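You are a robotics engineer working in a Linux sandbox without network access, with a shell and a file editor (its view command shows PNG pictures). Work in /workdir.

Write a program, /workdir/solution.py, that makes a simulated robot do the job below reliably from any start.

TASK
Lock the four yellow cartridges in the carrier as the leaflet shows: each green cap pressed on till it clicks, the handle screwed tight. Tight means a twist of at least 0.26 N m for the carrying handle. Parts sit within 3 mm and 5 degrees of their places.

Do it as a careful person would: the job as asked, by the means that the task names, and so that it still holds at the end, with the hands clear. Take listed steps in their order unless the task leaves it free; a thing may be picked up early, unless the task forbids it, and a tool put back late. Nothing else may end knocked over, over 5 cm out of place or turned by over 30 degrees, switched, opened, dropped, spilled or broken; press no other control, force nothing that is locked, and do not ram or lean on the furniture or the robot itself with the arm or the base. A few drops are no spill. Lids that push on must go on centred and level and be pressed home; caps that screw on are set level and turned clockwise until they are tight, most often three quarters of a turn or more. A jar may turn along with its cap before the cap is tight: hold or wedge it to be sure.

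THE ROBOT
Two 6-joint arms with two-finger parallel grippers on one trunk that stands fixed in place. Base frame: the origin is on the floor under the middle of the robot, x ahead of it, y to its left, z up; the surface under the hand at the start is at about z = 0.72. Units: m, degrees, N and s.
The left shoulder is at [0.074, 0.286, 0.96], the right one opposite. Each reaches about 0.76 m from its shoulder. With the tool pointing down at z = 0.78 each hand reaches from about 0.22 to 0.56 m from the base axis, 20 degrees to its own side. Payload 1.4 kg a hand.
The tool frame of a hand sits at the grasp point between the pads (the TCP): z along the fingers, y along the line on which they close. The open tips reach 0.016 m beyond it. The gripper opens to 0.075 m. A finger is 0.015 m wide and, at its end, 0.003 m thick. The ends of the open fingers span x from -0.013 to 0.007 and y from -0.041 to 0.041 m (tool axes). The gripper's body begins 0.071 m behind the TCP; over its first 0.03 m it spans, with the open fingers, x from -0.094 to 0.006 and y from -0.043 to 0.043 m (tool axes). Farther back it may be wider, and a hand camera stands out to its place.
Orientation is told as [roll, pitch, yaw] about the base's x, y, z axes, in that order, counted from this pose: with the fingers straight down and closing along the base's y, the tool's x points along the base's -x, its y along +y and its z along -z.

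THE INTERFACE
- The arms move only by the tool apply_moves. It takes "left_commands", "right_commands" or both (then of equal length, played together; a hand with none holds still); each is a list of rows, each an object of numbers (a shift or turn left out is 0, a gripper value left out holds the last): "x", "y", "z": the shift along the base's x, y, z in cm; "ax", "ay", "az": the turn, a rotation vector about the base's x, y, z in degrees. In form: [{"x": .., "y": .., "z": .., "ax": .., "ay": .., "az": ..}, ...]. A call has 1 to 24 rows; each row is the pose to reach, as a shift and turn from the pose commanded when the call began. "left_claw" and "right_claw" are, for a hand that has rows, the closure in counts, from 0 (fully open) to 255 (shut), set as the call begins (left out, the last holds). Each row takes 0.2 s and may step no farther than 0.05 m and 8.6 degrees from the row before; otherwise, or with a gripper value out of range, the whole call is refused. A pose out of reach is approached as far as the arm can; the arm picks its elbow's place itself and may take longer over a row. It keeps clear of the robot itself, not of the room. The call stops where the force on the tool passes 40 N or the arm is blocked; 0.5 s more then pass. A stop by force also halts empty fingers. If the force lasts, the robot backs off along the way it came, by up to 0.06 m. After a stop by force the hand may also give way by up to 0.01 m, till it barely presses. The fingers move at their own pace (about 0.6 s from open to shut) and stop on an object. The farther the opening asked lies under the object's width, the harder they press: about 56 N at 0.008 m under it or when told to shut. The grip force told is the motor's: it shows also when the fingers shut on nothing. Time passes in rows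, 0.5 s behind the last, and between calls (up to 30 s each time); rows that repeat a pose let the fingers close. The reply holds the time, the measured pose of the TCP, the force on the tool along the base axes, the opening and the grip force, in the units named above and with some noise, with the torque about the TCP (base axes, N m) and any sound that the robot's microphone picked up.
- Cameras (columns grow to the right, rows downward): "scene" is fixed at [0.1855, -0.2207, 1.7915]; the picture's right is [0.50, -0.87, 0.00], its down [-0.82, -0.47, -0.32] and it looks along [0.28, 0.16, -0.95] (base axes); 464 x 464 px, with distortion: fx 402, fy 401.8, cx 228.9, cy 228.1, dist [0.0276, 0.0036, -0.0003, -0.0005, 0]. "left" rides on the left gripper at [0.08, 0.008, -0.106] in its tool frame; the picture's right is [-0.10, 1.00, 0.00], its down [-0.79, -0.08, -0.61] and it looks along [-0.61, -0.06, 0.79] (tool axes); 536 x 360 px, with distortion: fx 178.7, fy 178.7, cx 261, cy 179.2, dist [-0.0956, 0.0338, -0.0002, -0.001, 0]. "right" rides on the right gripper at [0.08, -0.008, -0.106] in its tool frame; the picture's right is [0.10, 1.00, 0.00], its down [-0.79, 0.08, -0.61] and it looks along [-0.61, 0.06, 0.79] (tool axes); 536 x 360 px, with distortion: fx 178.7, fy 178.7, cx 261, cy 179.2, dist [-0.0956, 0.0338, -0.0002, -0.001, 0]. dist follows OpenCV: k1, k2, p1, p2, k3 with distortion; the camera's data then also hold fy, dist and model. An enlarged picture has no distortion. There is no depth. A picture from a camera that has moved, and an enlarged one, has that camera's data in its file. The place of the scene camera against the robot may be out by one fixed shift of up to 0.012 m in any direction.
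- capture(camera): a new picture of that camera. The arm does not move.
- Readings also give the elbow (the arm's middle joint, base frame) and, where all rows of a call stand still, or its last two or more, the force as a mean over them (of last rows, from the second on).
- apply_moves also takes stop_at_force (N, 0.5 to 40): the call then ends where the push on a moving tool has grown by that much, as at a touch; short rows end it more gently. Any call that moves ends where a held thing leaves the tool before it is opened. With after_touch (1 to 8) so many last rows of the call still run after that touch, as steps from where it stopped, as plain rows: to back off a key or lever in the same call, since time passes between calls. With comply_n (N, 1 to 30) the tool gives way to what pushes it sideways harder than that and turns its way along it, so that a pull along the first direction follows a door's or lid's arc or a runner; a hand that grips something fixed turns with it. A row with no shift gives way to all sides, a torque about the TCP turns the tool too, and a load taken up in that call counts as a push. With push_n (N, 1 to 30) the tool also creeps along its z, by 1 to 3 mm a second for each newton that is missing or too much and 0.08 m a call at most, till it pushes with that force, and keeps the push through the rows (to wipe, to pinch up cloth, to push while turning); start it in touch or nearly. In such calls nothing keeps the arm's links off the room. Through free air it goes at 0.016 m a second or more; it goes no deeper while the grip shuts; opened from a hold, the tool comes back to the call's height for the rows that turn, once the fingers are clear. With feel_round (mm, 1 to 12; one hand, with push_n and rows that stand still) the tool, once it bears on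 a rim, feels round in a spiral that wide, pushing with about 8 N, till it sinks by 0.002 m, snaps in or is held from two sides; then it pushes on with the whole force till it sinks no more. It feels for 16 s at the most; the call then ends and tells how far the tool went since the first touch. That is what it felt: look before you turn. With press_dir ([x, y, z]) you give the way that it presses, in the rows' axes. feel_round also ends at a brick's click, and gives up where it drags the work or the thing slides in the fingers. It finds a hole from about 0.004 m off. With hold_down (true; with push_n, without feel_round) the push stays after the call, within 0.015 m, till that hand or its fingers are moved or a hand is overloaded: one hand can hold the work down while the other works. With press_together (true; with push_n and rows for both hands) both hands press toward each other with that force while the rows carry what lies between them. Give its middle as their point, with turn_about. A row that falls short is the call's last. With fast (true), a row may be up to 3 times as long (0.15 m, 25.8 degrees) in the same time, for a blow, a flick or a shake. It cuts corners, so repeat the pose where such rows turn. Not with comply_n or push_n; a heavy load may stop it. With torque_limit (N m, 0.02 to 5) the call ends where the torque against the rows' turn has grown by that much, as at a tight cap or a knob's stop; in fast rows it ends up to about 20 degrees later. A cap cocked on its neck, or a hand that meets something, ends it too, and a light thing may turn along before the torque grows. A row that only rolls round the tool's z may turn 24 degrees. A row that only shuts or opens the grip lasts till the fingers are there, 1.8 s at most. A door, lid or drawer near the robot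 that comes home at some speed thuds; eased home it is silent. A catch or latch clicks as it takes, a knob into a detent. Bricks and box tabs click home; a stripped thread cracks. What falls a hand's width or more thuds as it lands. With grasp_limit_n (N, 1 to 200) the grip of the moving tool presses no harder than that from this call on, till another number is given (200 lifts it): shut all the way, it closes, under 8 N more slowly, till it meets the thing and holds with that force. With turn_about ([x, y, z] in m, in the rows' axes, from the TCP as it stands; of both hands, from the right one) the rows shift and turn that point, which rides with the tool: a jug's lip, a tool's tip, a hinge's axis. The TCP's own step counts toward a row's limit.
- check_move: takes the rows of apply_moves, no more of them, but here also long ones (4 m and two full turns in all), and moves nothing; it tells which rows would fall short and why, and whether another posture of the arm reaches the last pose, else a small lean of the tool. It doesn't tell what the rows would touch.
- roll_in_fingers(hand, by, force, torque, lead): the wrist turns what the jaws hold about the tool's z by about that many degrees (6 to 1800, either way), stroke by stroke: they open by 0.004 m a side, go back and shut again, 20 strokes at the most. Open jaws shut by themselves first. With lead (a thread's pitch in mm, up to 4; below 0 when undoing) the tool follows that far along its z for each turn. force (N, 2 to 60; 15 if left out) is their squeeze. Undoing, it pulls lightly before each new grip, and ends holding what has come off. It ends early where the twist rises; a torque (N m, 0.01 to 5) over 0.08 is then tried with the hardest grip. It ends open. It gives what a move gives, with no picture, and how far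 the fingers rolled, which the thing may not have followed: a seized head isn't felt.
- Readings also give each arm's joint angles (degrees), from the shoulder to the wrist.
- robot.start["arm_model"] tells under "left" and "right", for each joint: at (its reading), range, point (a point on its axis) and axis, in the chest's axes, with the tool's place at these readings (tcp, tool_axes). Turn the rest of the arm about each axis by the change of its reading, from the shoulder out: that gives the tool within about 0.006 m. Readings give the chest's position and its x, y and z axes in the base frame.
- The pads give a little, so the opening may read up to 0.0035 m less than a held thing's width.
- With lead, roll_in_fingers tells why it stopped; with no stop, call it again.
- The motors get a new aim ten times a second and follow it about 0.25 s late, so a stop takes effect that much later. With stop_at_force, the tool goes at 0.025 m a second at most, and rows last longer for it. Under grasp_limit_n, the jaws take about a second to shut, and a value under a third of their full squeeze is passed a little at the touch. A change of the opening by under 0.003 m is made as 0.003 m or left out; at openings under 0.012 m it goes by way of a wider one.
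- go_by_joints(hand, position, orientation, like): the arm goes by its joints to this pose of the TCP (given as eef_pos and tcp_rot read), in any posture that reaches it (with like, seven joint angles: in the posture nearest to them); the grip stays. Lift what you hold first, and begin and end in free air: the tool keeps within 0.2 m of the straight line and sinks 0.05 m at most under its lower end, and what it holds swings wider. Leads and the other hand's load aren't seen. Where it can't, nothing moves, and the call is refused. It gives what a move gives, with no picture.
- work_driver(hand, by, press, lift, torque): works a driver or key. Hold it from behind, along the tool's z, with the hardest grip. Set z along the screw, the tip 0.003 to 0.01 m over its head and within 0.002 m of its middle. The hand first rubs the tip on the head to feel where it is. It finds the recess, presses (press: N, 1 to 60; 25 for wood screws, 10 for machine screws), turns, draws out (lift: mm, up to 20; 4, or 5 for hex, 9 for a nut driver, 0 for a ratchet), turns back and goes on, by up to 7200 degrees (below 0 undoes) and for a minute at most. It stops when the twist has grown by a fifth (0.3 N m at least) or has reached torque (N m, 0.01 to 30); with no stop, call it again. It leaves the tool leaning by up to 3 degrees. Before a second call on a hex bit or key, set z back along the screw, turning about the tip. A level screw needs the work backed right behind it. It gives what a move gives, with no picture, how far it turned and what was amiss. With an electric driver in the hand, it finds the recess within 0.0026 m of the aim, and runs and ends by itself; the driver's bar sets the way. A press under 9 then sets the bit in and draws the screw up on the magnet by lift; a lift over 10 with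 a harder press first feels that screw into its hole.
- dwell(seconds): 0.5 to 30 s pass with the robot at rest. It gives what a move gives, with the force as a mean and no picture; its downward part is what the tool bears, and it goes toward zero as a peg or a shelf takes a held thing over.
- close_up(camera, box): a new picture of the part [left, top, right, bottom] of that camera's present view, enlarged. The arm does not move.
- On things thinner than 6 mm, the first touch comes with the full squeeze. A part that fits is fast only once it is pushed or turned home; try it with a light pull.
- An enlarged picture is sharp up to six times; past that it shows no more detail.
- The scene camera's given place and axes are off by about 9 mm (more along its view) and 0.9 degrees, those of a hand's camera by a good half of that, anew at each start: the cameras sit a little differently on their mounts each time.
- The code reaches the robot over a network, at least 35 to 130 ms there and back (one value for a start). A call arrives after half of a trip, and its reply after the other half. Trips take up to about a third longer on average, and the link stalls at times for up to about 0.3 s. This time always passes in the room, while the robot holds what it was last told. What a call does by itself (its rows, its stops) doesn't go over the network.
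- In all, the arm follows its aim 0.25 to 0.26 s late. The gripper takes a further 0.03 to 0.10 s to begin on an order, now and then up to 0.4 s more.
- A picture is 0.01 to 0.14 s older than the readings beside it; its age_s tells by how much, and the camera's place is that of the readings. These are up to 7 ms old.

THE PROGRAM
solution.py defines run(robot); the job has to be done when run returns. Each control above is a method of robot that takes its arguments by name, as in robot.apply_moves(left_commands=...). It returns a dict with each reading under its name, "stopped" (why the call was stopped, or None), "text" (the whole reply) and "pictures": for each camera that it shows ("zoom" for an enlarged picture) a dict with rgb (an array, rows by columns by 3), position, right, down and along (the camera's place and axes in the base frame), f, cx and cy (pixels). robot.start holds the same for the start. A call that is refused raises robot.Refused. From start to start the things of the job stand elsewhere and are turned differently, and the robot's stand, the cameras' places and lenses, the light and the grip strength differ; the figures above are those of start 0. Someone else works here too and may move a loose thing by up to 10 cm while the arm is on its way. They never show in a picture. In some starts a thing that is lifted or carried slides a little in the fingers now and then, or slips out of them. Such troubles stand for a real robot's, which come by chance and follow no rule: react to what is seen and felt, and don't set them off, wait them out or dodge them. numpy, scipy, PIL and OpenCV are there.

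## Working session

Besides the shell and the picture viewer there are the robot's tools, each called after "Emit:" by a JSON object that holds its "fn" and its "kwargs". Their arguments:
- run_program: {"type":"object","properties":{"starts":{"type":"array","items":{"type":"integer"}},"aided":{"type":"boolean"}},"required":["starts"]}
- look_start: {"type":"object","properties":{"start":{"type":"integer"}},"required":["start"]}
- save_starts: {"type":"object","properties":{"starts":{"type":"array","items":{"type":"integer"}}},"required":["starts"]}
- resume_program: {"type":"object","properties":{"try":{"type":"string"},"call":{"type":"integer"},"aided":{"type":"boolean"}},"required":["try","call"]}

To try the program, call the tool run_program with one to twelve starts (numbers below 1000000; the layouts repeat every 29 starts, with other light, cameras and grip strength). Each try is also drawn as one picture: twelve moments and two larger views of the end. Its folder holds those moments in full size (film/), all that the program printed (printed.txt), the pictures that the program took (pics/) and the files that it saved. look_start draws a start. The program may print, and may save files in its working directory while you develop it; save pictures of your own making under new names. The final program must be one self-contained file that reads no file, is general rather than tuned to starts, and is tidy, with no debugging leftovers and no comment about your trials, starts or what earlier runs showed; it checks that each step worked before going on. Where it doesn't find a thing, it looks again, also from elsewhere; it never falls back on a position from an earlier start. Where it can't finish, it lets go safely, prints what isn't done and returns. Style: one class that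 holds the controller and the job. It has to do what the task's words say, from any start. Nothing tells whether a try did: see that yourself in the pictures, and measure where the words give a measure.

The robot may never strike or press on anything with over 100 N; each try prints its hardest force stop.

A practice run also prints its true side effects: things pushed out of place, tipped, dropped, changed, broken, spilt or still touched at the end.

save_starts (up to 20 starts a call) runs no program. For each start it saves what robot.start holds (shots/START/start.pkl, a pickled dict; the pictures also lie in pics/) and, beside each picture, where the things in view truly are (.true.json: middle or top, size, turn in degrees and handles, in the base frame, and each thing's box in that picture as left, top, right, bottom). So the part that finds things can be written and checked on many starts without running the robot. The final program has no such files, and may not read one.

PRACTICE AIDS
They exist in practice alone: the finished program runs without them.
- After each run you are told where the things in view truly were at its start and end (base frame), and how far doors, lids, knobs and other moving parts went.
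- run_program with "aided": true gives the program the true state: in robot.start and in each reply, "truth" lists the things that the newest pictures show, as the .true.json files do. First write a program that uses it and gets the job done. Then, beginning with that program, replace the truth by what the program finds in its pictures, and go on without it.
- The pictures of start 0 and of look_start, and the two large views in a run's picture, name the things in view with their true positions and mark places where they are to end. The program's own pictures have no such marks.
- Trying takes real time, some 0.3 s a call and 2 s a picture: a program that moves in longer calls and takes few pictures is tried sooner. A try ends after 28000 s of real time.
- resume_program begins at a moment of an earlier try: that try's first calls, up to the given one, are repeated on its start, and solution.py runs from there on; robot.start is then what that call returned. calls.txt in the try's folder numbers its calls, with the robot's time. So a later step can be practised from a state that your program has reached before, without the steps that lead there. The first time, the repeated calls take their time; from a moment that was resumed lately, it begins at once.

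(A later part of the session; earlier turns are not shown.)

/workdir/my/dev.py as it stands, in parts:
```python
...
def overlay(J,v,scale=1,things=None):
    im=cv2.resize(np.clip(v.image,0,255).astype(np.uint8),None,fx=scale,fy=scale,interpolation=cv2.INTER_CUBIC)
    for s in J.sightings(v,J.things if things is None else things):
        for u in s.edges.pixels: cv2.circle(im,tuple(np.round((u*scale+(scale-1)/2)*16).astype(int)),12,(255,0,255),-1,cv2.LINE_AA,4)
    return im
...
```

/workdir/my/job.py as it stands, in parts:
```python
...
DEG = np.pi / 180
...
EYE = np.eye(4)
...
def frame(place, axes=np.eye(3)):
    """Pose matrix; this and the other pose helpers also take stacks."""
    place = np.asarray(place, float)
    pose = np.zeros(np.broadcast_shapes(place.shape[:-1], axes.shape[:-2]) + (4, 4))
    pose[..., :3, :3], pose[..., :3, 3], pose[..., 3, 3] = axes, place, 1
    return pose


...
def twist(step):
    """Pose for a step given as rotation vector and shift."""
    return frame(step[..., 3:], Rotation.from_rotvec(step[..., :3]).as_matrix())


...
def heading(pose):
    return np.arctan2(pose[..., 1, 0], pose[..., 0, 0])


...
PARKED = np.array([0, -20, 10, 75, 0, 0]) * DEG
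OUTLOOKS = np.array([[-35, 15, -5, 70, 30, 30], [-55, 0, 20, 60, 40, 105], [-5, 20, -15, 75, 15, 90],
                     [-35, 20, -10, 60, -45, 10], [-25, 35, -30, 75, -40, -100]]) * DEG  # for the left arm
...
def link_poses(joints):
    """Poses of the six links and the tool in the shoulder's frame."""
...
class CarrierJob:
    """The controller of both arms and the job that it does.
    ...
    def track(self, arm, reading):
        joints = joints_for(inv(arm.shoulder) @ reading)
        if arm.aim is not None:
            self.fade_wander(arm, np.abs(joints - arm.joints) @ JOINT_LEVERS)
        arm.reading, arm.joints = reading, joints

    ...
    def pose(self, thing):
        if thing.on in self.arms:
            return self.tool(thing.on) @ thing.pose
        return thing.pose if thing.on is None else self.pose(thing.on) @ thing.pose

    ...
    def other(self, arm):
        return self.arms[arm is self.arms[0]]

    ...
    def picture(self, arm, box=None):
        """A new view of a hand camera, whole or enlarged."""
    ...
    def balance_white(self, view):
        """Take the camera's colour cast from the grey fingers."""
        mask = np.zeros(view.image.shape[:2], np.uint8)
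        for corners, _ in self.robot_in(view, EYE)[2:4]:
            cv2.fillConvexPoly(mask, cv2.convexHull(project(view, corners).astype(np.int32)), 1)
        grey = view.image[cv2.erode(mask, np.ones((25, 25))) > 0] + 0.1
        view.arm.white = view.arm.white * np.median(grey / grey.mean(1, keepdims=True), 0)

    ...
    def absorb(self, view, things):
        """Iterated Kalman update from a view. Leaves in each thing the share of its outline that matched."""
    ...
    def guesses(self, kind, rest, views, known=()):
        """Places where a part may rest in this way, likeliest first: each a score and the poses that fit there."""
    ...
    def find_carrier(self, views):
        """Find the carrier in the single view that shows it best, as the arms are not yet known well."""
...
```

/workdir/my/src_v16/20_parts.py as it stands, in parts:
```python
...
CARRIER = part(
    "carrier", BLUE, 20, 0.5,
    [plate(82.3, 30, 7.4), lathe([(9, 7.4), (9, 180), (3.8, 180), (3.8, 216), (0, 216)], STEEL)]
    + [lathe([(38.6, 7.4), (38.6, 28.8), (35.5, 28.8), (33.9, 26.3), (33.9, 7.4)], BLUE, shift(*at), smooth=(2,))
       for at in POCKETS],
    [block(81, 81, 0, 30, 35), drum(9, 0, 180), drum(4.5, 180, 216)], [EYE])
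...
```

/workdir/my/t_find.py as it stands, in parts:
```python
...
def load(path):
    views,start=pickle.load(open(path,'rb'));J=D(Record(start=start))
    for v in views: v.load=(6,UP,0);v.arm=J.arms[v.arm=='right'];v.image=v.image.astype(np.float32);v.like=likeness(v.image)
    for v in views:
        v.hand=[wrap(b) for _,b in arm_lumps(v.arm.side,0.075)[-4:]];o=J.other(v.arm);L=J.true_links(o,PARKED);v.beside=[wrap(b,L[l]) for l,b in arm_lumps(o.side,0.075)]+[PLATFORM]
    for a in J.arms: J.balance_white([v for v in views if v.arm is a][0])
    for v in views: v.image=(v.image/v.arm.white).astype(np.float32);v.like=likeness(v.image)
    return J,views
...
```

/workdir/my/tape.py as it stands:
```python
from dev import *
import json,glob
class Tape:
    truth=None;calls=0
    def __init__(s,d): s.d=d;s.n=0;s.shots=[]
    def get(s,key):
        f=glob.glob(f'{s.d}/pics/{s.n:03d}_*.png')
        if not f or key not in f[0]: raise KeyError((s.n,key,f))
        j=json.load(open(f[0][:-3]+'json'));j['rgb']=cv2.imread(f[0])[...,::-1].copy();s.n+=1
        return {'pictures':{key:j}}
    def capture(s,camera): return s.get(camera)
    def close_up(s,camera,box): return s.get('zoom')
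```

View /workdir/my/a.png

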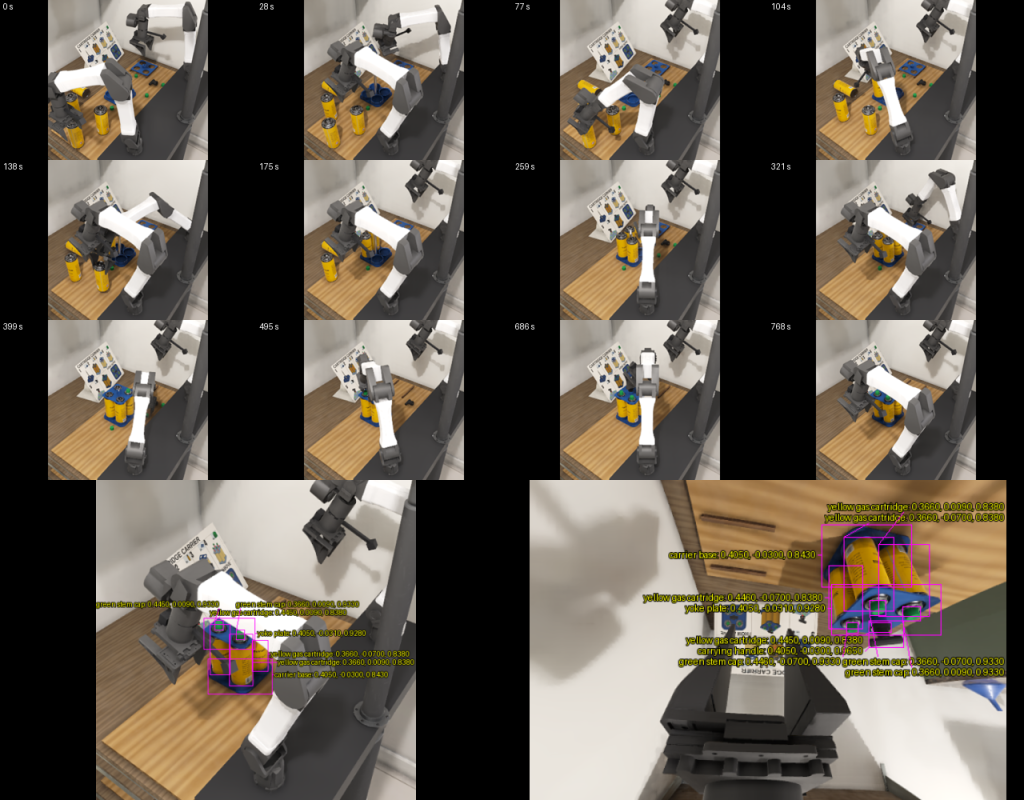

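Emit:
{"fn": "run_program", "kwargs": {"starts": [412,413,414,415,416,417,418,419,420,421,422,426]}}

```text
start 412: the program ran to its end; ended at 871 s after 602 calls; force stops 0; side effects: none; picture: runs/060_start412/film.png
truly, at the start (base frame, m): yellow gas cartridge middle [0.523, 0.207, 0.83], turned 46.0 degrees; yellow gas cartridge middle [0.686, 0.34, 0.753], turned -93.0 degrees; yellow gas cartridge middle [0.315, 0.14, 0.83], turned -12.0 degrees; yellow gas cartridge middle [0.433, 0.376, 0.83], turned 125.0 degrees; yoke plate middle [0.435, -0.365, 0.76], turned -90.0 degrees; carrying handle middle [0.43, 0.104, 0.748], turned -139.0 degrees; green stem cap middle [0.527, -0.03, 0.744], turned 179.0 degrees; green stem cap middle [0.524, -0.144, 0.744], turned 129.0 degrees; green stem cap middle [0.266, 0.007, 0.744], turned -11.0 degrees; green stem cap middle [0.322, -0.143, 0.744], turned -174.0 degrees; carrier base middle [0.405, -0.03, 0.843], turned -90.0 degrees; cartridge board middle [0.385, -0.03, 0.733], turned -90.0 degrees
truly, at the end (base frame, m): yellow gas cartridge middle [0.365, 0.01, 0.838], turned 30.0 degrees; yellow gas cartridge middle [0.365, -0.069, 0.838], turned 62.0 degrees; yellow gas cartridge middle [0.445, -0.07, 0.838], turned 22.0 degrees; yellow gas cartridge middle [0.445, 0.01, 0.838], turned 15.0 degrees; yoke plate middle [0.404, -0.029, 0.928], turned -89.0 degrees; carrying handle middle [0.405, -0.03, 0.965], turned -29.0 degrees; green stem cap middle [0.445, -0.07, 0.933], turned -70.0 degrees; green stem cap middle [0.365, 0.01, 0.933], turned 101.0 degrees; green stem cap middle [0.365, -0.069, 0.933], turned -51.0 degrees; green stem cap middle [0.445, 0.01, 0.933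], turned 160.0 degrees; carrier base middle [0.405, -0.03, 0.843], turned -90.0 degrees; cartridge board middle [0.385, -0.03, 0.733], turned -90.0 degrees
Setback: the handle slipped out of the fingers
Done: all parts fitted, handle tight.

start 413: the program ran to its end; ended at 775 s after 550 calls; force stops 0; side effects: none; picture: runs/060_start413/film.png
truly, at the start (base frame, m): yellow gas cartridge middle [0.514, 0.243, 0.83], turned 177.0 degrees; yellow gas cartridge middle [0.341, 0.273, 0.83], turned 8.0 degrees; yellow gas cartridge middle [0.469, 0.35, 0.83], turned -122.0 degrees; yellow gas cartridge middle [0.313, 0.054, 0.83], turned -16.0 degrees; yoke plate middle [0.485, -0.365, 0.76], turned -90.0 degrees; carrying handle middle [0.322, -0.185, 0.748], turned 170.0 degrees; green stem cap middle [0.309, -0.104, 0.744], turned 107.0 degrees; green stem cap middle [0.289, -0.25, 0.744], turned -54.0 degrees; green stem cap middle [0.509, -0.228, 0.744], turned 155.0 degrees; green stem cap middle [0.568, -0.182, 0.744], turned 51.0 degrees; carrier base middle [0.455, -0.03, 0.843], turned -90.0 degrees; cartridge board middle [0.435, -0.03, 0.733], turned -90.0 degrees
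truly, at the end (base frame, m): yellow gas cartridge middle [0.496, 0.01, 0.838], turned 69.0 degrees; yellow gas cartridge middle [0.415, -0.07, 0.838], turned -7.0 degrees; yellow gas cartridge middle [0.415, 0.01, 0.838], turned -155.0 degrees; yellow gas cartridge middle [0.495, -0.07, 0.838], turned 19.0 degrees; yoke plate middle [0.456, -0.029, 0.928], turned -91.0 degrees; carrying handle middle [0.455, -0.03, 0.965], turned 29.0 degrees; green stem cap middle [0.415, 0.01, 0.933], turned 163.0 degrees; green stem cap middle [0.415, -0.07, 0.933], turned -78.0 degrees; green stem cap middle [0.495, -0.07, 0.933], turned 176.0 degrees; green stem cap middle [0.496, 0.01, 0.933], turned 75.0 degrees; carrier base middle [0.455, -0.03, 0.843], turned -90.0 degrees
Done: all parts fitted, handle tight.

start 414: the program ran to its end; ended at 705 s after 488 calls; force stops 0; side effects: none; picture: runs/060_start414/film.png
truly, at the start (base frame, m): yellow gas cartridge middle [0.39, 0.202, 0.83], turned 152.0 degrees; yellow gas cartridge middle [0.467, 0.336, 0.83], turned 179.0 degrees; yellow gas cartridge middle [0.207, 0.139, 0.83], turned 110.0 degrees; yellow gas cartridge middle [0.287, 0.362, 0.83], turned 123.0 degrees; yoke plate middle [0.385, -0.315, 0.76], turned -90.0 degrees; carrying handle middle [0.476, -0.166, 0.748], turned 178.0 degrees; green stem cap middle [0.27, -0.16, 0.744], turned 38.0 degrees; green stem cap middle [0.355, -0.205, 0.744], turned 145.0 degrees; green stem cap middle [0.396, -0.094, 0.744], turned -126.0 degrees; green stem cap middle [0.179, -0.263, 0.744], turned -92.0 degrees; carrier base middle [0.355, 0.02, 0.843], turned -90.0 degrees; cartridge board middle [0.335, 0.02, 0.733], turned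 -90.0 degrees; carrier leaflet middle [0.68, -0.171, 0.853], turned -81.0 degrees
truly, at the end (base frame, m): yellow gas cartridge middle [0.396, 0.06, 0.838], turned 73.0 degrees; yellow gas cartridge middle [0.315, -0.019, 0.838], turned 29.0 degrees; yellow gas cartridge middle [0.316, 0.061, 0.839], turned 105.0 degrees; yellow gas cartridge middle [0.395, -0.02, 0.838], turned 57.0 degrees; yoke plate middle [0.355, 0.02, 0.928], turned -90.0 degrees; carrying handle middle [0.356, 0.02, 0.965], turned 111.0 degrees; green stem cap middle [0.316, 0.061, 0.933], turned 71.0 degrees; green stem cap middle [0.315, -0.019, 0.933], turned 178.0 degrees; green stem cap middle [0.396, 0.06, 0.933], turned -179.0 degrees; green stem cap middle [0.395, -0.02, 0.933], turned 175.0 degrees; carrier base middle [0.356, 0.02, 0.843], turned -91.0 degrees
Done: all parts fitted, handle tight.

start 415: the program ran to its end; ended at 725 s after 527 calls; force stops 0; side effects: none; picture: runs/060_start415/film.png
truly, at the start (base frame, m): yellow gas cartridge middle [0.353, 0.374, 0.83], turned 13.0 degrees; yellow gas cartridge middle [0.459, 0.445, 0.83], turned 100.0 degrees; yellow gas cartridge middle [0.5, 0.242, 0.83], turned -143.0 degrees; yellow gas cartridge middle [0.273, 0.087, 0.83], turned 93.0 degrees; yoke plate middle [0.435, -0.315, 0.76], turned -90.0 degrees; carrying handle middle [0.512, 0.152, 0.748], turned 37.0 degrees; green stem cap middle [0.46, -0.097, 0.744], turned 129.0 degrees; green stem cap middle [0.336, -0.193, 0.744], turned -170.0 degrees; green stem cap middle [0.533, 0.079, 0.744], turned -3.0 degrees; green stem cap middle [0.504, -0.169, 0.744], turned -112.0 degrees; carrier base middle [0.405, 0.02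, 0.843], turned -90.0 degrees; cartridge board middle [0.385, 0.02, 0.733], turned -90.0 degrees; carrier leaflet middle [0.723, -0.216, 0.853], turned -88.0 degrees
truly, at the end (base frame, m): yellow gas cartridge middle [0.366, 0.06, 0.838], turned -22.0 degrees; yellow gas cartridge middle [0.366, -0.02, 0.838], turned 84.0 degrees; yellow gas cartridge middle [0.446, 0.06, 0.838], turned 138.0 degrees; yellow gas cartridge middle [0.445, -0.02, 0.838], turned 131.0 degrees; yoke plate middle [0.405, 0.019, 0.928], turned -90.0 degrees; carrying handle middle [0.405, 0.02, 0.965], turned 24.0 degrees; green stem cap middle [0.446, 0.06, 0.933], turned 109.0 degrees; green stem cap middle [0.445, -0.02, 0.933], turned -153.0 degrees; green stem cap middle [0.366, 0.06, 0.933], turned 37.0 degrees; green stem cap middle [0.366, -0.02, 0.933], turned -88.0 degrees; carrier base middle [0.405, 0.02, 0.843], turned -90.0 degrees
Setback: the cap isn't where it was
Done: all parts fitted, handle tight.

start 416: the program ran to its end; ended at 747 s after 520 calls; force stops 0; side effects: none; picture: runs/060_start416/film.png
truly, at the start (base frame, m): yellow gas cartridge middle [0.504, 0.116, 0.83], turned -110.0 degrees; yellow gas cartridge middle [0.543, 0.268, 0.83], turned 83.0 degrees; yellow gas cartridge middle [0.262, -0.109, 0.83], turned -86.0 degrees; yellow gas cartridge middle [0.382, 0.206, 0.83], turned -60.0 degrees; yoke plate middle [0.435, -0.415, 0.76], turned -90.0 degrees; carrying handle middle [0.478, -0.203, 0.748], turned 12.0 degrees; green stem cap middle [0.522, -0.103, 0.744], turned -114.0 degrees; green stem cap middle [0.242, -0.258, 0.744], turned -101.0 degrees; green stem cap middle [0.285, -0.236, 0.744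], turned -100.0 degrees; green stem cap middle [0.405, -0.292, 0.744], turned -138.0 degrees; carrier base middle [0.405, -0.08, 0.843], turned -90.0 degrees; cartridge board middle [0.385, -0.08, 0.733], turned -90.0 degrees; carrier leaflet middle [0.681, -0.33, 0.853], turned -90.0 degrees
truly, at the end (base frame, m): yellow gas cartridge middle [0.365, -0.04, 0.838], turned -119.0 degrees; yellow gas cartridge middle [0.365, -0.121, 0.838], turned 99.0 degrees; yellow gas cartridge middle [0.445, -0.041, 0.838], turned -86.0 degrees; yellow gas cartridge middle [0.445, -0.121, 0.838], turned -30.0 degrees; yoke plate middle [0.405, -0.081, 0.928], turned -89.0 degrees; carrying handle middle [0.405, -0.081, 0.965], turned 80.0 degrees; green stem cap middle [0.445, -0.041, 0.933], turned -65.0 degrees; green stem cap middle [0.445, -0.121, 0.933], turned -143.0 degrees; green stem cap middle [0.365, -0.04, 0.933], turned -112.0 degrees; green stem cap middle [0.365, -0.121, 0.933], turned -109.0 degrees; carrier base middle [0.405, -0.081, 0.843], turned -90.0 degrees; cartridge board middle [0.385, -0.08, 0.733], turned -90.0 degrees
Done: all parts fitted, handle tight.

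start 417: the program ran to its end; ended at 758 s after 553 calls; force stops 0; side effects: none; picture: runs/060_start417/film.png
truly, at the start (base frame, m): yellow gas cartridge middle [0.449, 0.163, 0.83], turned 25.0 degrees; yellow gas cartridge middle [0.544, 0.288, 0.83], turned -171.0 degrees; yellow gas cartridge middle [0.312, 0.172, 0.83], turned -95.0 degrees; yellow gas cartridge middle [0.345, 0.29, 0.83], turned -70.0 degrees; yoke plate middle [0.485, -0.365, 0.76], turned -90.0 degrees; carrying handle middle [0.457, -0.224, 0.748], turned -102.0 degrees; green stem cap middle [0.594, 0.017, 0.744], turned 120.0 degrees; green stem cap middle [0.436, -0.161, 0.744], turned 5.0 degrees; green stem cap middle [0.526, 0.085, 0.744], turned 18.0 degrees; green stem cap middle [0.542, -0.205, 0.744], turned -158.0 degrees; carrier base middle [0.455, -0.03, 0.843], turned -90.0 degrees; cartridge board middle [0.435, -0.03, 0.733], turned -90.0 degrees
truly, at the end (base frame, m): yellow gas cartridge middle [0.495, -0.071, 0.838], turned 69.0 degrees; yellow gas cartridge middle [0.496, 0.009, 0.838], turned 115.0 degrees; yellow gas cartridge middle [0.415, -0.071, 0.838], turned -125.0 degrees; yellow gas cartridge middle [0.415, 0.009, 0.838], turned -123.0 degrees; yoke plate middle [0.456, -0.031, 0.928], turned -91.0 degrees; carrying handle middle [0.456, -0.03, 0.965], turned 46.0 degrees; green stem cap middle [0.496, 0.009, 0.933], turned 175.0 degrees; green stem cap middle [0.415, 0.009, 0.933], turned 52.0 degrees; green stem cap middle [0.495, -0.071, 0.933], turned 70.0 degrees; green stem cap middle [0.415, -0.071, 0.933], turned -131.0 degrees; carrier base middle [0.456, -0.03, 0.843], turned -90.0 degrees
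Done: all parts fitted, handle tight.

start 418: the program ran to its end; ended at 725 s after 514 calls; force stops 0; side effects: none; picture: runs/060_start418/film.png
truly, at the start (base frame, m): yellow gas cartridge middle [0.275, 0.126, 0.83], turned -149.0 degrees; yellow gas cartridge middle [0.436, 0.385, 0.83], turned 70.0 degrees; yellow gas cartridge middle [0.26, -0.03, 0.83], turned 25.0 degrees; yellow gas cartridge middle [0.408, 0.143, 0.83], turned 20.0 degrees; yoke plate middle [0.435, -0.365, 0.76], turned -90.0 degrees; carrying handle middle [0.379, -0.188, 0.748], turned 31.0 degrees; green stem cap middle [0.498, -0.25, 0.744], turned -135.0 degrees; green stem cap middle [0.297, -0.15, 0.744], turned -52.0 degrees; green stem cap middle [0.492, -0.149, 0.744], turned 60.0 degrees; green stem cap middle [0.545, -0.355, 0.744], turned 8.0 degrees; carrier base middle [0.405, -0.03, 0.843], turned -90.0 degrees; cartridge board middle [0.385, -0.03, 0.733], turned -90.0 degrees
truly, at the end (base frame, m): yellow gas cartridge middle [0.365, -0.07, 0.838], turned -178.0 degrees; yellow gas cartridge middle [0.445, 0.01, 0.838], turned -41.0 degrees; yellow gas cartridge middle [0.446, -0.07, 0.838], turned -45.0 degrees; yellow gas cartridge middle [0.366, 0.009, 0.838], turned -6.0 degrees; yoke plate middle [0.405, -0.031, 0.928], turned -90.0 degrees; carrying handle middle [0.405, -0.03, 0.965], turned 125.0 degrees; green stem cap middle [0.365, -0.07, 0.933], turned -150.0 degrees; green stem cap middle [0.366, 0.009, 0.933], turned -37.0 degrees; green stem cap middle [0.445, 0.01, 0.933], turned 23.0 degrees; green stem cap middle [0.446, -0.07, 0.933], turned 57.0 degrees; carrier base middle [0.405, -0.03, 0.843],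 turned -90.0 degrees; cartridge board middle [0.385, -0.03, 0.733], turned -90.0 degrees
Setback: the cap isn't where it was
Done: all parts fitted, handle tight.

start 419: the program ran to its end; ended at 2011 s after 1022 calls; force stops 2, the hardest at 41 N; side effects: none; picture: runs/060_start419/film.png
truly, at the start (base frame, m): yellow gas cartridge middle [0.447, 0.19, 0.83], turned -62.0 degrees; yellow gas cartridge middle [0.345, 0.293, 0.83], turned 109.0 degrees; yellow gas cartridge middle [0.295, 0.185, 0.83], turned 118.0 degrees; yellow gas cartridge middle [0.37, 0.412, 0.83], turned -50.0 degrees; yoke plate middle [0.435, -0.315, 0.76], turned -90.0 degrees; carrying handle middle [0.567, -0.03, 0.739], turned 86.0 degrees; green stem cap middle [0.334, -0.098, 0.744], turned 48.0 degrees; green stem cap middle [0.532, -0.205, 0.744], turned -12.0 degrees; green stem cap middle [0.545, 0.091, 0.744], turned 25.0 degrees; green stem cap middle [0.421, -0.141, 0.744], turned 29.0 degrees; carrier base middle [0.405, 0.02, 0.843], turned -90.0 degrees; cartridge board middle [0.385, 0.02, 0.733], turned -90.0 degrees
truly, at the end (base frame, m): yellow gas cartridge middle [0.452, 0.188, 0.83], turned -61.0 degrees; yellow gas cartridge middle [0.247, 0.292, 0.768], turned 88.0 degrees; yellow gas cartridge middle [0.295, 0.185, 0.83], turned 118.0 degrees; yellow gas cartridge middle [0.333, 0.425, 0.83], turned -79.0 degrees; yoke plate middle [0.435, -0.315, 0.76], turned -90.0 degrees; carrying handle middle [0.567, -0.03, 0.739], turned 86.0 degrees; green stem cap middle [0.334, -0.098, 0.744], turned 48.0 degrees; green stem cap middle [0.532, -0.205, 0.744], turned -12.0 degrees; green stem cap middle [0.545, 0.091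, 0.744], turned 25.0 degrees; green stem cap middle [0.421, -0.141, 0.744], turned 29.0 degrees; carrier base middle [0.405, 0.02, 0.843], turned -90.0 degrees; cartridge board middle [0.385, 0.02, 0.733], turned -90.0 degrees
Setback: the right arm was stopped in row 7 (right hand): the arm was blocked; the commanded pose is now the measured one
Setback: the right arm was stopped in row 13 (right hand): the force on the tool passed its limit at 41 N (the readings are from after the stop); the commanded pose is now the measured one
Setback: the right arm was stopped in row 13 (right hand): the arm was blocked (forearm on something outside); the commanded pose is now the measured one
Setback: the right arm was stopped in row 15 (right hand): the force on the tool passed its limit at 41 N (the readings are from after the stop); the commanded pose is now the measured one
Setback: the cartridge isn't where it was
Setback: the cartridge isn't where it was
Setback: the hand doesn't get round the cartridge
Setback: the cartridge isn't where it was
Setback: the carrier can't be seen
Setback: the carrier can't be seen
Setback: the carrier can't be seen
Setback: the cartridge slid in the fingers
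Setback: the carrier can't be seen
Setback: the carrier can't be seen
Setback: the cartridge isn't where it was
Not done: 4 x cartridge not fitted, 1 x yoke plate not fitted, 4 x cap not fitted, 1 x handle not fitted, handle not tight

start 420: the program ran to its end; ended at 802 s after 563 calls; force stops 0; side effects: none; picture: runs/060_start420/film.png
truly, at the start (base frame, m): yellow gas cartridge middle [0.451, 0.116, 0.83], turned -34.0 degrees; yellow gas cartridge middle [0.393, 0.235, 0.83], turned 9.0 degrees; yellow gas cartridge middle [0.321, 0.106, 0.83], turned 24.0 degrees; yellow gas cartridge middle [0.21, 0.145, 0.83], turned -64.0 degrees; yoke plate middle [0.385, -0.415, 0.76], turned -90.0 degrees; carrying handle middle [0.512, 0.017, 0.739], turned 66.0 degrees; green stem cap middle [0.202, -0.196, 0.744], turned 150.0 degrees; green stem cap middle [0.496, -0.096, 0.744], turned 25.0 degrees; green stem cap middle [0.209, 0.024, 0.744], turned 3.0 degrees; green stem cap middle [0.287, -0.218, 0.744], turned 37.0 degrees; carrier base middle [0.355, -0.08, 0.843], turned -90.0 degrees; cartridge board middle [0.335, -0.08, 0.733], turned -90.0 degrees; carrier leaflet middle [0.686, -0.26, 0.853], turned -101.0 degrees
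truly, at the end (base frame, m): yellow gas cartridge middle [0.316, -0.04, 0.838], turned -30.0 degrees; yellow gas cartridge middle [0.396, -0.12, 0.838], turned 37.0 degrees; yellow gas cartridge middle [0.396, -0.041, 0.838], turned 8.0 degrees; yellow gas cartridge middle [0.316, -0.121, 0.838], turned -68.0 degrees; yoke plate middle [0.356, -0.08, 0.928], turned -90.0 degrees; carrying handle middle [0.355, -0.08, 0.965], turned 31.0 degrees; green stem cap middle [0.396, -0.12, 0.933], turned -47.0 degrees; green stem cap middle [0.396, -0.041, 0.933], turned -9.0 degrees; green stem cap middle [0.316, -0.04, 0.933], turned 139.0 degrees; green stem cap middle [0.316, -0.121, 0.933], turned 122.0 degrees; carrier base middle [0.355, -0.08, 0.843], turned -90.0 degrees; cartridge board middle [0.335, -0.08, 0.733], turned -90.0 degrees
Done: all parts fitted, handle tight.

start 421: the program ran to its end; ended at 833 s after 604 calls; force stops 0; side effects: none; picture: runs/060_start421/film.png
truly, at the start (base frame, m): yellow gas cartridge middle [0.578, 0.16, 0.83], turned -23.0 degrees; yellow gas cartridge middle [0.617, 0.277, 0.83], turned -10.0 degrees; yellow gas cartridge middle [0.38, 0.174, 0.83], turned 19.0 degrees; yellow gas cartridge middle [0.458, 0.278, 0.83], turned -153.0 degrees; yoke plate middle [0.535, -0.315, 0.76], turned -90.0 degrees; carrying handle middle [0.346, -0.176, 0.748], turned 90.0 degrees; green stem cap middle [0.41, -0.2, 0.744], turned 81.0 degrees; green stem cap middle [0.62, -0.068, 0.744], turned 4.0 degrees; green stem cap middle [0.492, 0.149, 0.744], turned -145.0 degrees; green stem cap middle [0.697, 0.068, 0.729], turned 99.0 degrees; carrier base middle [0.505, 0.02, 0.843], turned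 -90.0 degrees; cartridge board middle [0.485, 0.02, 0.733], turned -90.0 degrees
truly, at the end (base frame, m): yellow gas cartridge middle [0.548, 0.06, 0.838], turned -98.0 degrees; yellow gas cartridge middle [0.465, -0.019, 0.838], turned -4.0 degrees; yellow gas cartridge middle [0.546, -0.021, 0.838], turned 48.0 degrees; yellow gas cartridge middle [0.467, 0.06, 0.838], turned 176.0 degrees; yoke plate middle [0.507, 0.019, 0.928], turned -92.0 degrees; carrying handle middle [0.506, 0.02, 0.965], turned 115.0 degrees; green stem cap middle [0.465, -0.019, 0.933], turned 98.0 degrees; green stem cap middle [0.546, -0.021, 0.933], turned -23.0 degrees; green stem cap middle [0.467, 0.06, 0.933], turned -177.0 degrees; green stem cap middle [0.548, 0.06, 0.933], turned -138.0 degrees
Done: all parts fitted, handle tight.

start 422: the program ran to its end; ended at 691 s after 487 calls; force stops 0; side effects: none; picture: runs/060_start422/film.png
truly, at the start (base frame, m): yellow gas cartridge middle [0.529, 0.266, 0.83], turned -120.0 degrees; yellow gas cartridge middle [0.526, 0.397, 0.83], turned -25.0 degrees; yellow gas cartridge middle [0.336, 0.174, 0.83], turned 95.0 degrees; yellow gas cartridge middle [0.334, 0.341, 0.83], turned -119.0 degrees; yoke plate middle [0.485, -0.315, 0.76], turned -90.0 degrees; carrying handle middle [0.519, -0.19, 0.748], turned -121.0 degrees; green stem cap middle [0.318, 0.069, 0.744], turned 52.0 degrees; green stem cap middle [0.279, -0.15, 0.744], turned 49.0 degrees; green stem cap middle [0.596, 0.07, 0.744], turned -131.0 degrees; green stem cap middle [0.574, -0.165, 0.744], turned -173.0 degrees; carrier base middle [0.455, 0.02, 0.843], turned -90.0 degrees; cartridge board middle [0.435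, 0.02, 0.733], turned -90.0 degrees
truly, at the end (base frame, m): yellow gas cartridge middle [0.495, 0.06, 0.838], turned 137.0 degrees; yellow gas cartridge middle [0.416, -0.02, 0.838], turned -30.0 degrees; yellow gas cartridge middle [0.495, -0.02, 0.838], turned 125.0 degrees; yellow gas cartridge middle [0.415, 0.059, 0.838], turned -153.0 degrees; yoke plate middle [0.456, 0.02, 0.928], turned -90.0 degrees; carrying handle middle [0.455, 0.02, 0.965], turned -25.0 degrees; green stem cap middle [0.495, 0.06, 0.933], turned 53.0 degrees; green stem cap middle [0.415, 0.059, 0.933], turned 81.0 degrees; green stem cap middle [0.495, -0.02, 0.933], turned -104.0 degrees; green stem cap middle [0.416, -0.02, 0.933], turned -148.0 degrees; carrier base middle [0.455, 0.02, 0.843], turned -90.0 degrees
Done: all parts fitted, handle tight.

start 426: the program ran to its end; ended at 1015 s after 654 calls; force stops 0; side effects: none; picture: runs/060_start426/film.png
truly, at the start (base frame, m): yellow gas cartridge middle [0.373, 0.176, 0.83], turned -172.0 degrees; yellow gas cartridge middle [0.395, 0.439, 0.83], turned 176.0 degrees; yellow gas cartridge middle [0.409, 0.261, 0.768], turned 74.0 degrees; yellow gas cartridge middle [0.273, 0.32, 0.769], turned 129.0 degrees; yoke plate middle [0.384, -0.315, 0.76], turned -90.0 degrees; carrying handle middle [0.484, 0.05, 0.748], turned -9.0 degrees; green stem cap middle [0.187, -0.018, 0.744], turned 112.0 degrees; green stem cap middle [0.367, -0.141, 0.744], turned 38.0 degrees; green stem cap middle [0.215, 0.115, 0.744], turned 59.0 degrees; green stem cap middle [0.283, -0.124, 0.744], turned 155.0 degrees; carrier base middle [0.355, 0.02, 0.843], turned -90.0 degrees; cartridge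 board middle [0.335, 0.02, 0.733], turned -90.0 degrees; carrier leaflet middle [0.641, -0.249, 0.853], turned -91.0 degrees
truly, at the end (base frame, m): yellow gas cartridge middle [0.395, -0.02, 0.838], turned 164.0 degrees; yellow gas cartridge middle [0.395, 0.059, 0.838], turned 56.0 degrees; yellow gas cartridge middle [0.316, 0.06, 0.838], turned -50.0 degrees; yellow gas cartridge middle [0.316, -0.02, 0.838], turned 124.0 degrees; yoke plate middle [0.356, 0.02, 0.928], turned -91.0 degrees; carrying handle middle [0.355, 0.02, 0.965], turned 61.0 degrees; green stem cap middle [0.316, -0.02, 0.933], turned 158.0 degrees; green stem cap middle [0.395, -0.02, 0.933], turned 59.0 degrees; green stem cap middle [0.395, 0.059, 0.933], turned 101.0 degrees; green stem cap middle [0.316, 0.06, 0.933], turned 177.0 degrees; carrier base middle [0.355, 0.02, 0.843], turned -90.0 degrees; cartridge board middle [0.335, 0.02, 0.733], turned -90.0 degrees
Setback: the cap isn't where it was
Done: all parts fitted, handle tight.
```

```bash
cd /workdir/runs/060_start419; cmp /workdir/solution.py /workdir/my/final_059.py && echo same; sed -n 1,48p calls.txt | awk '{printf "%s:%s:%s  ",$1,$2,substr($4,1,3)}'; echo; ls pics | grep png | head -30 | tr '\n' ' '; python3 - <<'E'
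import cv2,glob,numpy as np
fs=[f for f in sorted(glob.glob('pics/*.png')) if 'scene' not in f and not f.startswith('pics/000')][:12]
ims=[]
for f in fs:
    im=cv2.resize(cv2.imread(f),(402,270),interpolation=cv2.INTER_AREA);cv2.putText(im,f[5:-4],(5,20),0,.6,(0,0,255),2);ims.append(im)
cv2.imwrite('/workdir/my/a.png',np.vstack([np.hstack(ims[i:i+4]) for i in range(0,12,4)]))
E
```

```text
same
1:0.1:cap  2:1.2:app  3:1.3:cap  4:2.5:app  5:4.4:app  6:7.2:app  7:7.2:cap  8:10.6:app  9:10.6:cap  10:13.2:app  11:13.3:cap  12:17.2:app  13:17.3:cap  14:21.5:app  15:21.5:cap  16:24.9:app  17:27.6:app  18:27.7:cap  19:31.1:app  20:31.1:cap  21:33.7:app  22:33.7:cap  23:37.7:app  24:37.7:cap  25:41.9:app  26:42.0:cap  27:72.2:app  28:72.2:cap  29:76.6:app  30:78.4:app  31:78.4:cap  32:79.5:cap  33:80.7:cap  34:85.3:app  35:88.3:app  36:88.3:cap  37:93.5:app  38:93.5:cap  39:99.5:app  40:102.4:app  41:102.5:cap  42:108.9:app  43:111.1:app  44:111.1:cap  45:117.6:app  46:121.2:app  47:121.2:cap  48:127.7:app  
000_left.png 000_right.png 000_scene.png 001_left.png 003_right.png 008_left.png 010_left.png 013_left.png 015_left.png 018_left.png 022_right.png 024_right.png 027_right.png 029_right.png 032_right.png 035_right.png 039_left.png 040_right.png 041_left.png 045_left.png 048_left.png 052_right.png 056_left.png 060_right.png 064_left.png 067_left.png 069_left.png 072_left.png 076_right.png 078_right.png 
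```

View /workdir/my/a.png

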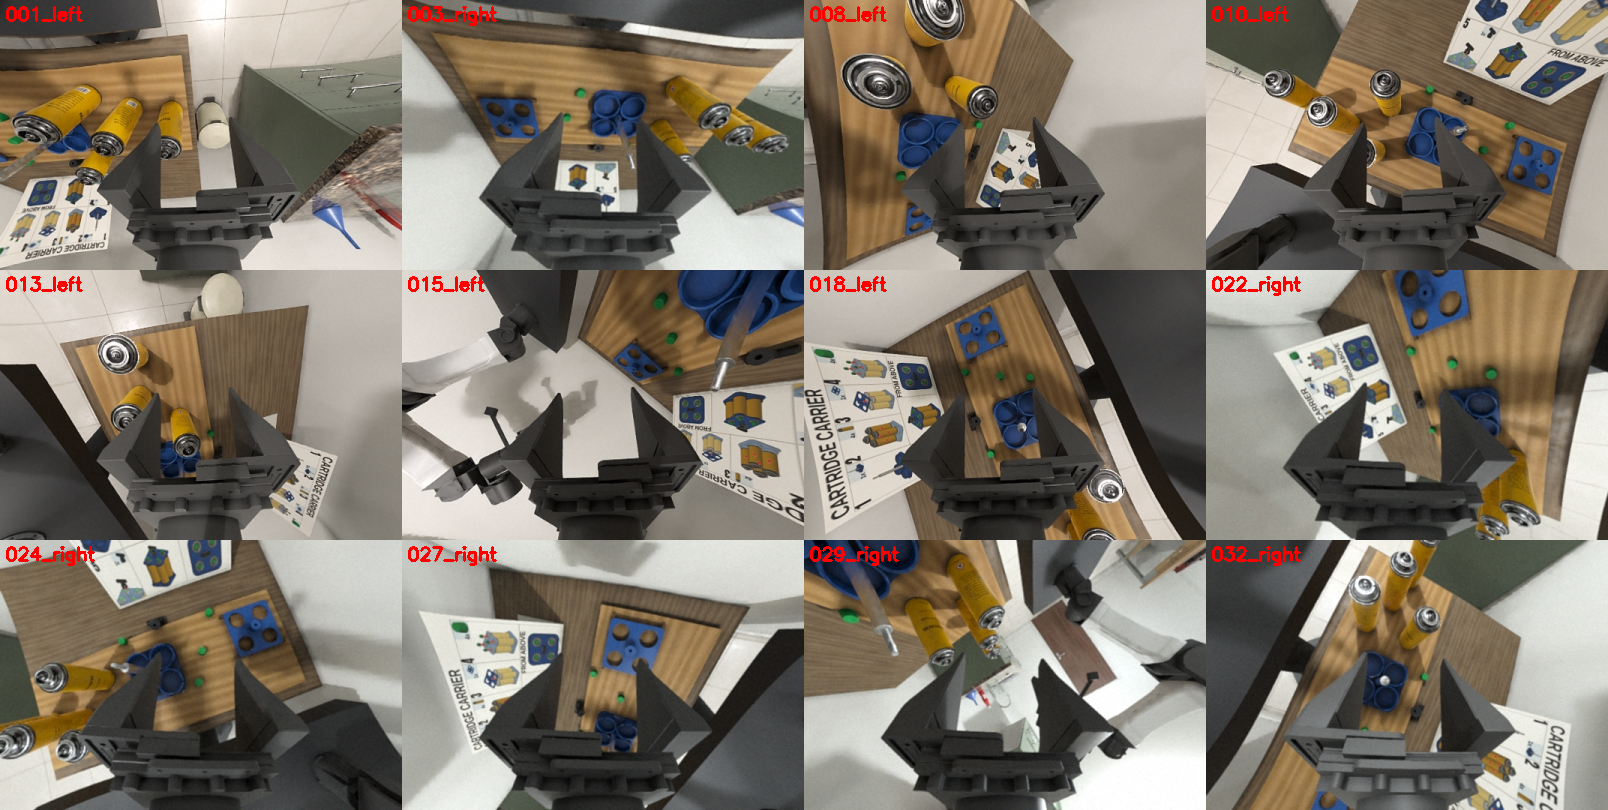

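Emit:
{"fn": "save_starts", "kwargs": {"starts": [419]}}

```text
shots/419: start.pkl, pics/000_scene.true.json, pics/000_right.true.json, pics/000_left.true.json
```

```bash
cd /workdir/my; export OMP_NUM_THREADS=1; cat > surv.py <<'E'
from tape import *
class Off(Dev):
    """Replays the survey of a try from its saved pictures."""
    keep_looks=False;pics=False
    def __init__(s,d,start):
        T=Tape(d);T.start=start;CarrierJob.__init__(s,T);s.T=T
        s.nums=[(int(f.split('/')[-1][:3]),f.split('_')[-1][:-4]) for f in sorted(glob.glob(d+'/pics/*.png')) if '/000_' not in f]
    def note(s,*a): pass
    def shot(s,i):
        n,name=s.nums[i];arm=s.arms[name=='right'];s.T.n=n
        if arm.mounts:
            j=json.load(open(glob.glob(f'{s.T.d}/pics/{n:03d}_*.json')[0]))
            cam=frame(j['position'],Rotation.from_matrix(np.c_[j['right'],j['down'],j['along']]).as_matrix())
            s.track(arm,cam@inv(twist(np.median(arm.mounts,0))))
            o=s.other(arm);s.track(o,o.shoulder@link_poses(PARKED)[6])
        return s.picture(arm)
    def views(s):
        for i in (0,1): s.balance_white(s.shot(i))
        return [s.shot(i) for i in range(2,2+2*len(OUTLOOKS))]
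E
cat > t419.py <<'E'
from surv import *
J=Off('../runs/060_start419',pickle.load(open('../shots/419/start.pkl','rb')));V=J.views()
for v in V: print(v.arm.name,[(round(float(s),2),(p[0][:2,3]*1000).round().tolist()) for s,p in J.guesses(CARRIER,EYE,[v])])
old=J.best_fit
def bf(thing,poses,views,spread):
    r=old(thing,poses,views,spread)
    if thing is J.carrier: print('  fit view',V.index(views[0]),round(r.match,2),round(r.fill),[x[2][:3,3]*1000 for x in r.after[2] if x[0] is thing])
    return r
J.best_fit=bf
print(J.find_carrier(V),J.carrier.pose[:3,3]*1000,heading(J.carrier.pose)/DEG)
cv2.imwrite('a.png',np.vstack([np.hstack([cv2.resize(overlay(J,v)[...,::-1],(321,216),interpolation=cv2.INTER_AREA) for v in V[i:i+5]]) for i in (0,5)]))
E
sleep 5; ls ../shots/419; python3 t419.py; grep -n "OUTLOOKS =" -A4 src/*.py; grep -n "^CARRIER = " -A8 src/20_parts.py
```

```text
pics
start.pkl
left [(0.45, [373.0, 42.0])]
left [(0.36, [406.0, -264.0]), (0.35, [391.0, 42.0]), (0.24, [364.0, 129.0])]
left []
left [(0.45, [409.0, -300.0]), (0.25, [385.0, -15.0]), (0.22, [706.0, -264.0])]
left [(0.46, [406.0, 15.0]), (0.43, [424.0, -315.0]), (0.23, [700.0, -288.0])]
right [(0.36, [415.0, -357.0]), (0.29, [349.0, -45.0]), (0.27, [697.0, -300.0])]
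right [(0.47, [445.0, -366.0]), (0.33, [409.0, -30.0]), (0.21, [724.0, -306.0]), (0.2, [382.0, -117.0])]
right [(0.39, [406.0, -339.0])]
right []
right [(0.46, [388.0, 0.0])]
src/10_head.py:126:OUTLOOKS = np.array([[-35, 15, -5, 70, 30, 30], [-55, 0, 20, 60, 40, 105], [-5, 20, -15, 75, 15, 90],
src/10_head.py-127-                     [-35, 20, -10, 60, -45, 10], [-25, 35, -30, 75, -40, -100]]) * DEG  # for the left arm
src/10_head.py-128-
src/10_head.py-129-# What is unknown about an arm: joint offsets, joint softness (per N m), the seats of the
src/10_head.py-130-# shoulder and of the camera, and a small wander of the tool that fades as the arm moves.
62:CARRIER = part(
63-    "carrier", BLUE, 20, 0.5,
64-    [plate(82.3, 30, 7.4), lathe([(9, 7.4), (9, 180), (3.8, 180), (3.8, 216), (0, 216)], STEEL)]
65-    + [lathe([(38.6, 7.4), (38.6, 28.8), (35.5, 28.8), (33.9, 26.3), (33.9, 7.4)], BLUE, shift(*at), smooth=(2,))
66-       for at in POCKETS],
67-    [block(81, 81, 0, 30, 35), drum(9, 0, 180), drum(4.5, 180, 216)], [EYE])
68-CARTRIDGE = part(
69-    "cartridge", YELLOW, 81, 0.39,
70-    [lathe([(0, 0), (33, 0), (33, 3), (32.55, 3), (32.55, 158.6), (33.2, 158.6), (33.2, 163), (29, 165), (24, 173),Traceback (most recent call last):
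  File "/workdir/my/t419.py", line 10, in <module>
    print(J.find_carrier(V),J.carrier.pose[:3,3]*1000,heading(J.carrier.pose)/DEG)
          ~~~~~~~~~~~~~~^^^
  File "/workdir/my/job.py", line 1071, in find_carrier
    if self.find(self.carrier, [views[i]], 25):
       ~~~~~~~~~^^^^^^^^^^^^^^^^^^^^^^^^^^^^^^
  File "/workdir/my/job.py", line 1050, in find
    fits.append(self.best_fit(thing, poses, views, spread))
                ~~~~~~~~~~~~~^^^^^^^^^^^^^^^^^^^^^^^^^^^^^
  File "/workdir/my/t419.py", line 7, in bf
    if thing is J.carrier: print('  fit view',V.index(views[0]),round(r.match,2),round(r.fill),[x[2][:3,3]*1000 for x in r.after[2] if x[0] is thing])
                                              ~~~~~~~^^^^^^^^^^
ValueError: The truth value of an array with more than one element is ambiguous. Use a.any() or a.all()
```

```bash
cd /workdir/my; export OMP_NUM_THREADS=1; sed -i 's/V.index(views\[0\])/[v is views[0] for v in V].index(True)/; /^for v in V: print/d' t419.py; cat >> t419.py <<'E'
print([(round(J.carrier.match or 0,2)) for v in V if J.absorb(v,[J.carrier]) is None])
E
python3 t419.py; grep -n "class Record\|^Record\|Record =" -A3 src/10_head.py | head
```

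```text
  fit view 6 0.6 1314 [array([ 449.7, -378.7,  735. ])]
True [ 446.8 -366.1  735. ] 1.1384345140813992
[np.float64(0.39), np.float64(0.61), 0, np.float64(0.48), np.float64(0.69), np.float64(0.69), np.float64(0.61), np.float64(0.04), 0, np.float64(0.01)]
```

Emit:
{"fn": "save_starts", "kwargs": {"starts": [400,401,402,403,404,405,406,407,408,409,410,411,412,413,414,415,416,417,418,420]}}

```text
shots/400: start.pkl, pics/000_scene.true.json, pics/000_right.true.json, pics/000_left.true.json
shots/401: start.pkl, pics/000_scene.true.json, pics/000_right.true.json, pics/000_left.true.json
shots/402: start.pkl, pics/000_scene.true.json, pics/000_right.true.json, pics/000_left.true.json
shots/403: start.pkl, pics/000_scene.true.json, pics/000_right.true.json, pics/000_left.true.json
shots/404: start.pkl, pics/000_scene.true.json, pics/000_right.true.json, pics/000_left.true.json
shots/405: start.pkl, pics/000_scene.true.json, pics/000_right.true.json, pics/000_left.true.json
shots/406: start.pkl, pics/000_scene.true.json, pics/000_right.true.json, pics/000_left.true.json
shots/407: start.pkl, pics/000_scene.true.json, pics/000_right.true.json, pics/000_left.true.json
shots/408: start.pkl, pics/000_scene.true.json, pics/000_right.true.json, pics/000_left.true.json
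shots/409: start.pkl, pics/000_scene.true.json, pics/000_right.true.json, pics/000_left.true.json
shots/410: start.pkl, pics/000_scene.true.json, pics/000_right.true.json, pics/000_left.true.json
shots/411: start.pkl, pics/000_scene.true.json, pics/000_right.true.json, pics/000_left.true.json
shots/412: start.pkl, pics/000_scene.true.json, pics/000_right.true.json, pics/000_left.true.json
shots/413: start.pkl, pics/000_scene.true.json, pics/000_right.true.json, pics/000_left.true.json
shots/414: start.pkl, pics/000_scene.true.json, pics/000_right.true.json, pics/000_left.true.json
shots/415: start.pkl, pics/000_scene.true.json, pics/000_right.true.json, pics/000_left.true.json
shots/416: start.pkl, pics/000_scene.true.json, pics/000_right.true.json, pics/000_left.true.json
shots/417: start.pkl, pics/000_scene.true.json, pics/000_right.true.json, pics/000_left.true.json
shots/418: start.pkl, pics/000_scene.true.json, pics/000_right.true.json, pics/000_left.true.json
shots/420: start.pkl, pics/000_scene.true.json, pics/000_right.true.json, pics/000_left.true.json
```

Emit:
{"fn": "save_starts", "kwargs": {"starts": [421,422,426,351,356,340,357,358,359,360,363,364,368,310,311,312,313,314,315,316]}}

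```text
shots/421: start.pkl, pics/000_scene.true.json, pics/000_right.true.json, pics/000_left.true.json
shots/422: start.pkl, pics/000_scene.true.json, pics/000_right.true.json, pics/000_left.true.json
shots/426: start.pkl, pics/000_scene.true.json, pics/000_right.true.json, pics/000_left.true.json
shots/351: start.pkl, pics/000_scene.true.json, pics/000_right.true.json, pics/000_left.true.json
shots/356: start.pkl, pics/000_scene.true.json, pics/000_right.true.json, pics/000_left.true.json
shots/340: start.pkl, pics/000_scene.true.json, pics/000_right.true.json, pics/000_left.true.json
shots/357: start.pkl, pics/000_scene.true.json, pics/000_right.true.json, pics/000_left.true.json
shots/358: start.pkl, pics/000_scene.true.json, pics/000_right.true.json, pics/000_left.true.json
shots/359: start.pkl, pics/000_scene.true.json, pics/000_right.true.json, pics/000_left.true.json
shots/360: start.pkl, pics/000_scene.true.json, pics/000_right.true.json, pics/000_left.true.json
shots/363: start.pkl, pics/000_scene.true.json, pics/000_right.true.json, pics/000_left.true.json
shots/364: start.pkl, pics/000_scene.true.json, pics/000_right.true.json, pics/000_left.true.json
shots/368: start.pkl, pics/000_scene.true.json, pics/000_right.true.json, pics/000_left.true.json
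shots/310: start.pkl, pics/000_scene.true.json, pics/000_right.true.json, pics/000_left.true.json
shots/311: start.pkl, pics/000_scene.true.json, pics/000_right.true.json, pics/000_left.true.json
shots/312: start.pkl, pics/000_scene.true.json, pics/000_right.true.json, pics/000_left.true.json
shots/313: start.pkl, pics/000_scene.true.json, pics/000_right.true.json, pics/000_left.true.json
shots/314: start.pkl, pics/000_scene.true.json, pics/000_right.true.json, pics/000_left.true.json
shots/315: start.pkl, pics/000_scene.true.json, pics/000_right.true.json, pics/000_left.true.json
shots/316: start.pkl, pics/000_scene.true.json, pics/000_right.true.json, pics/000_left.true.json
```

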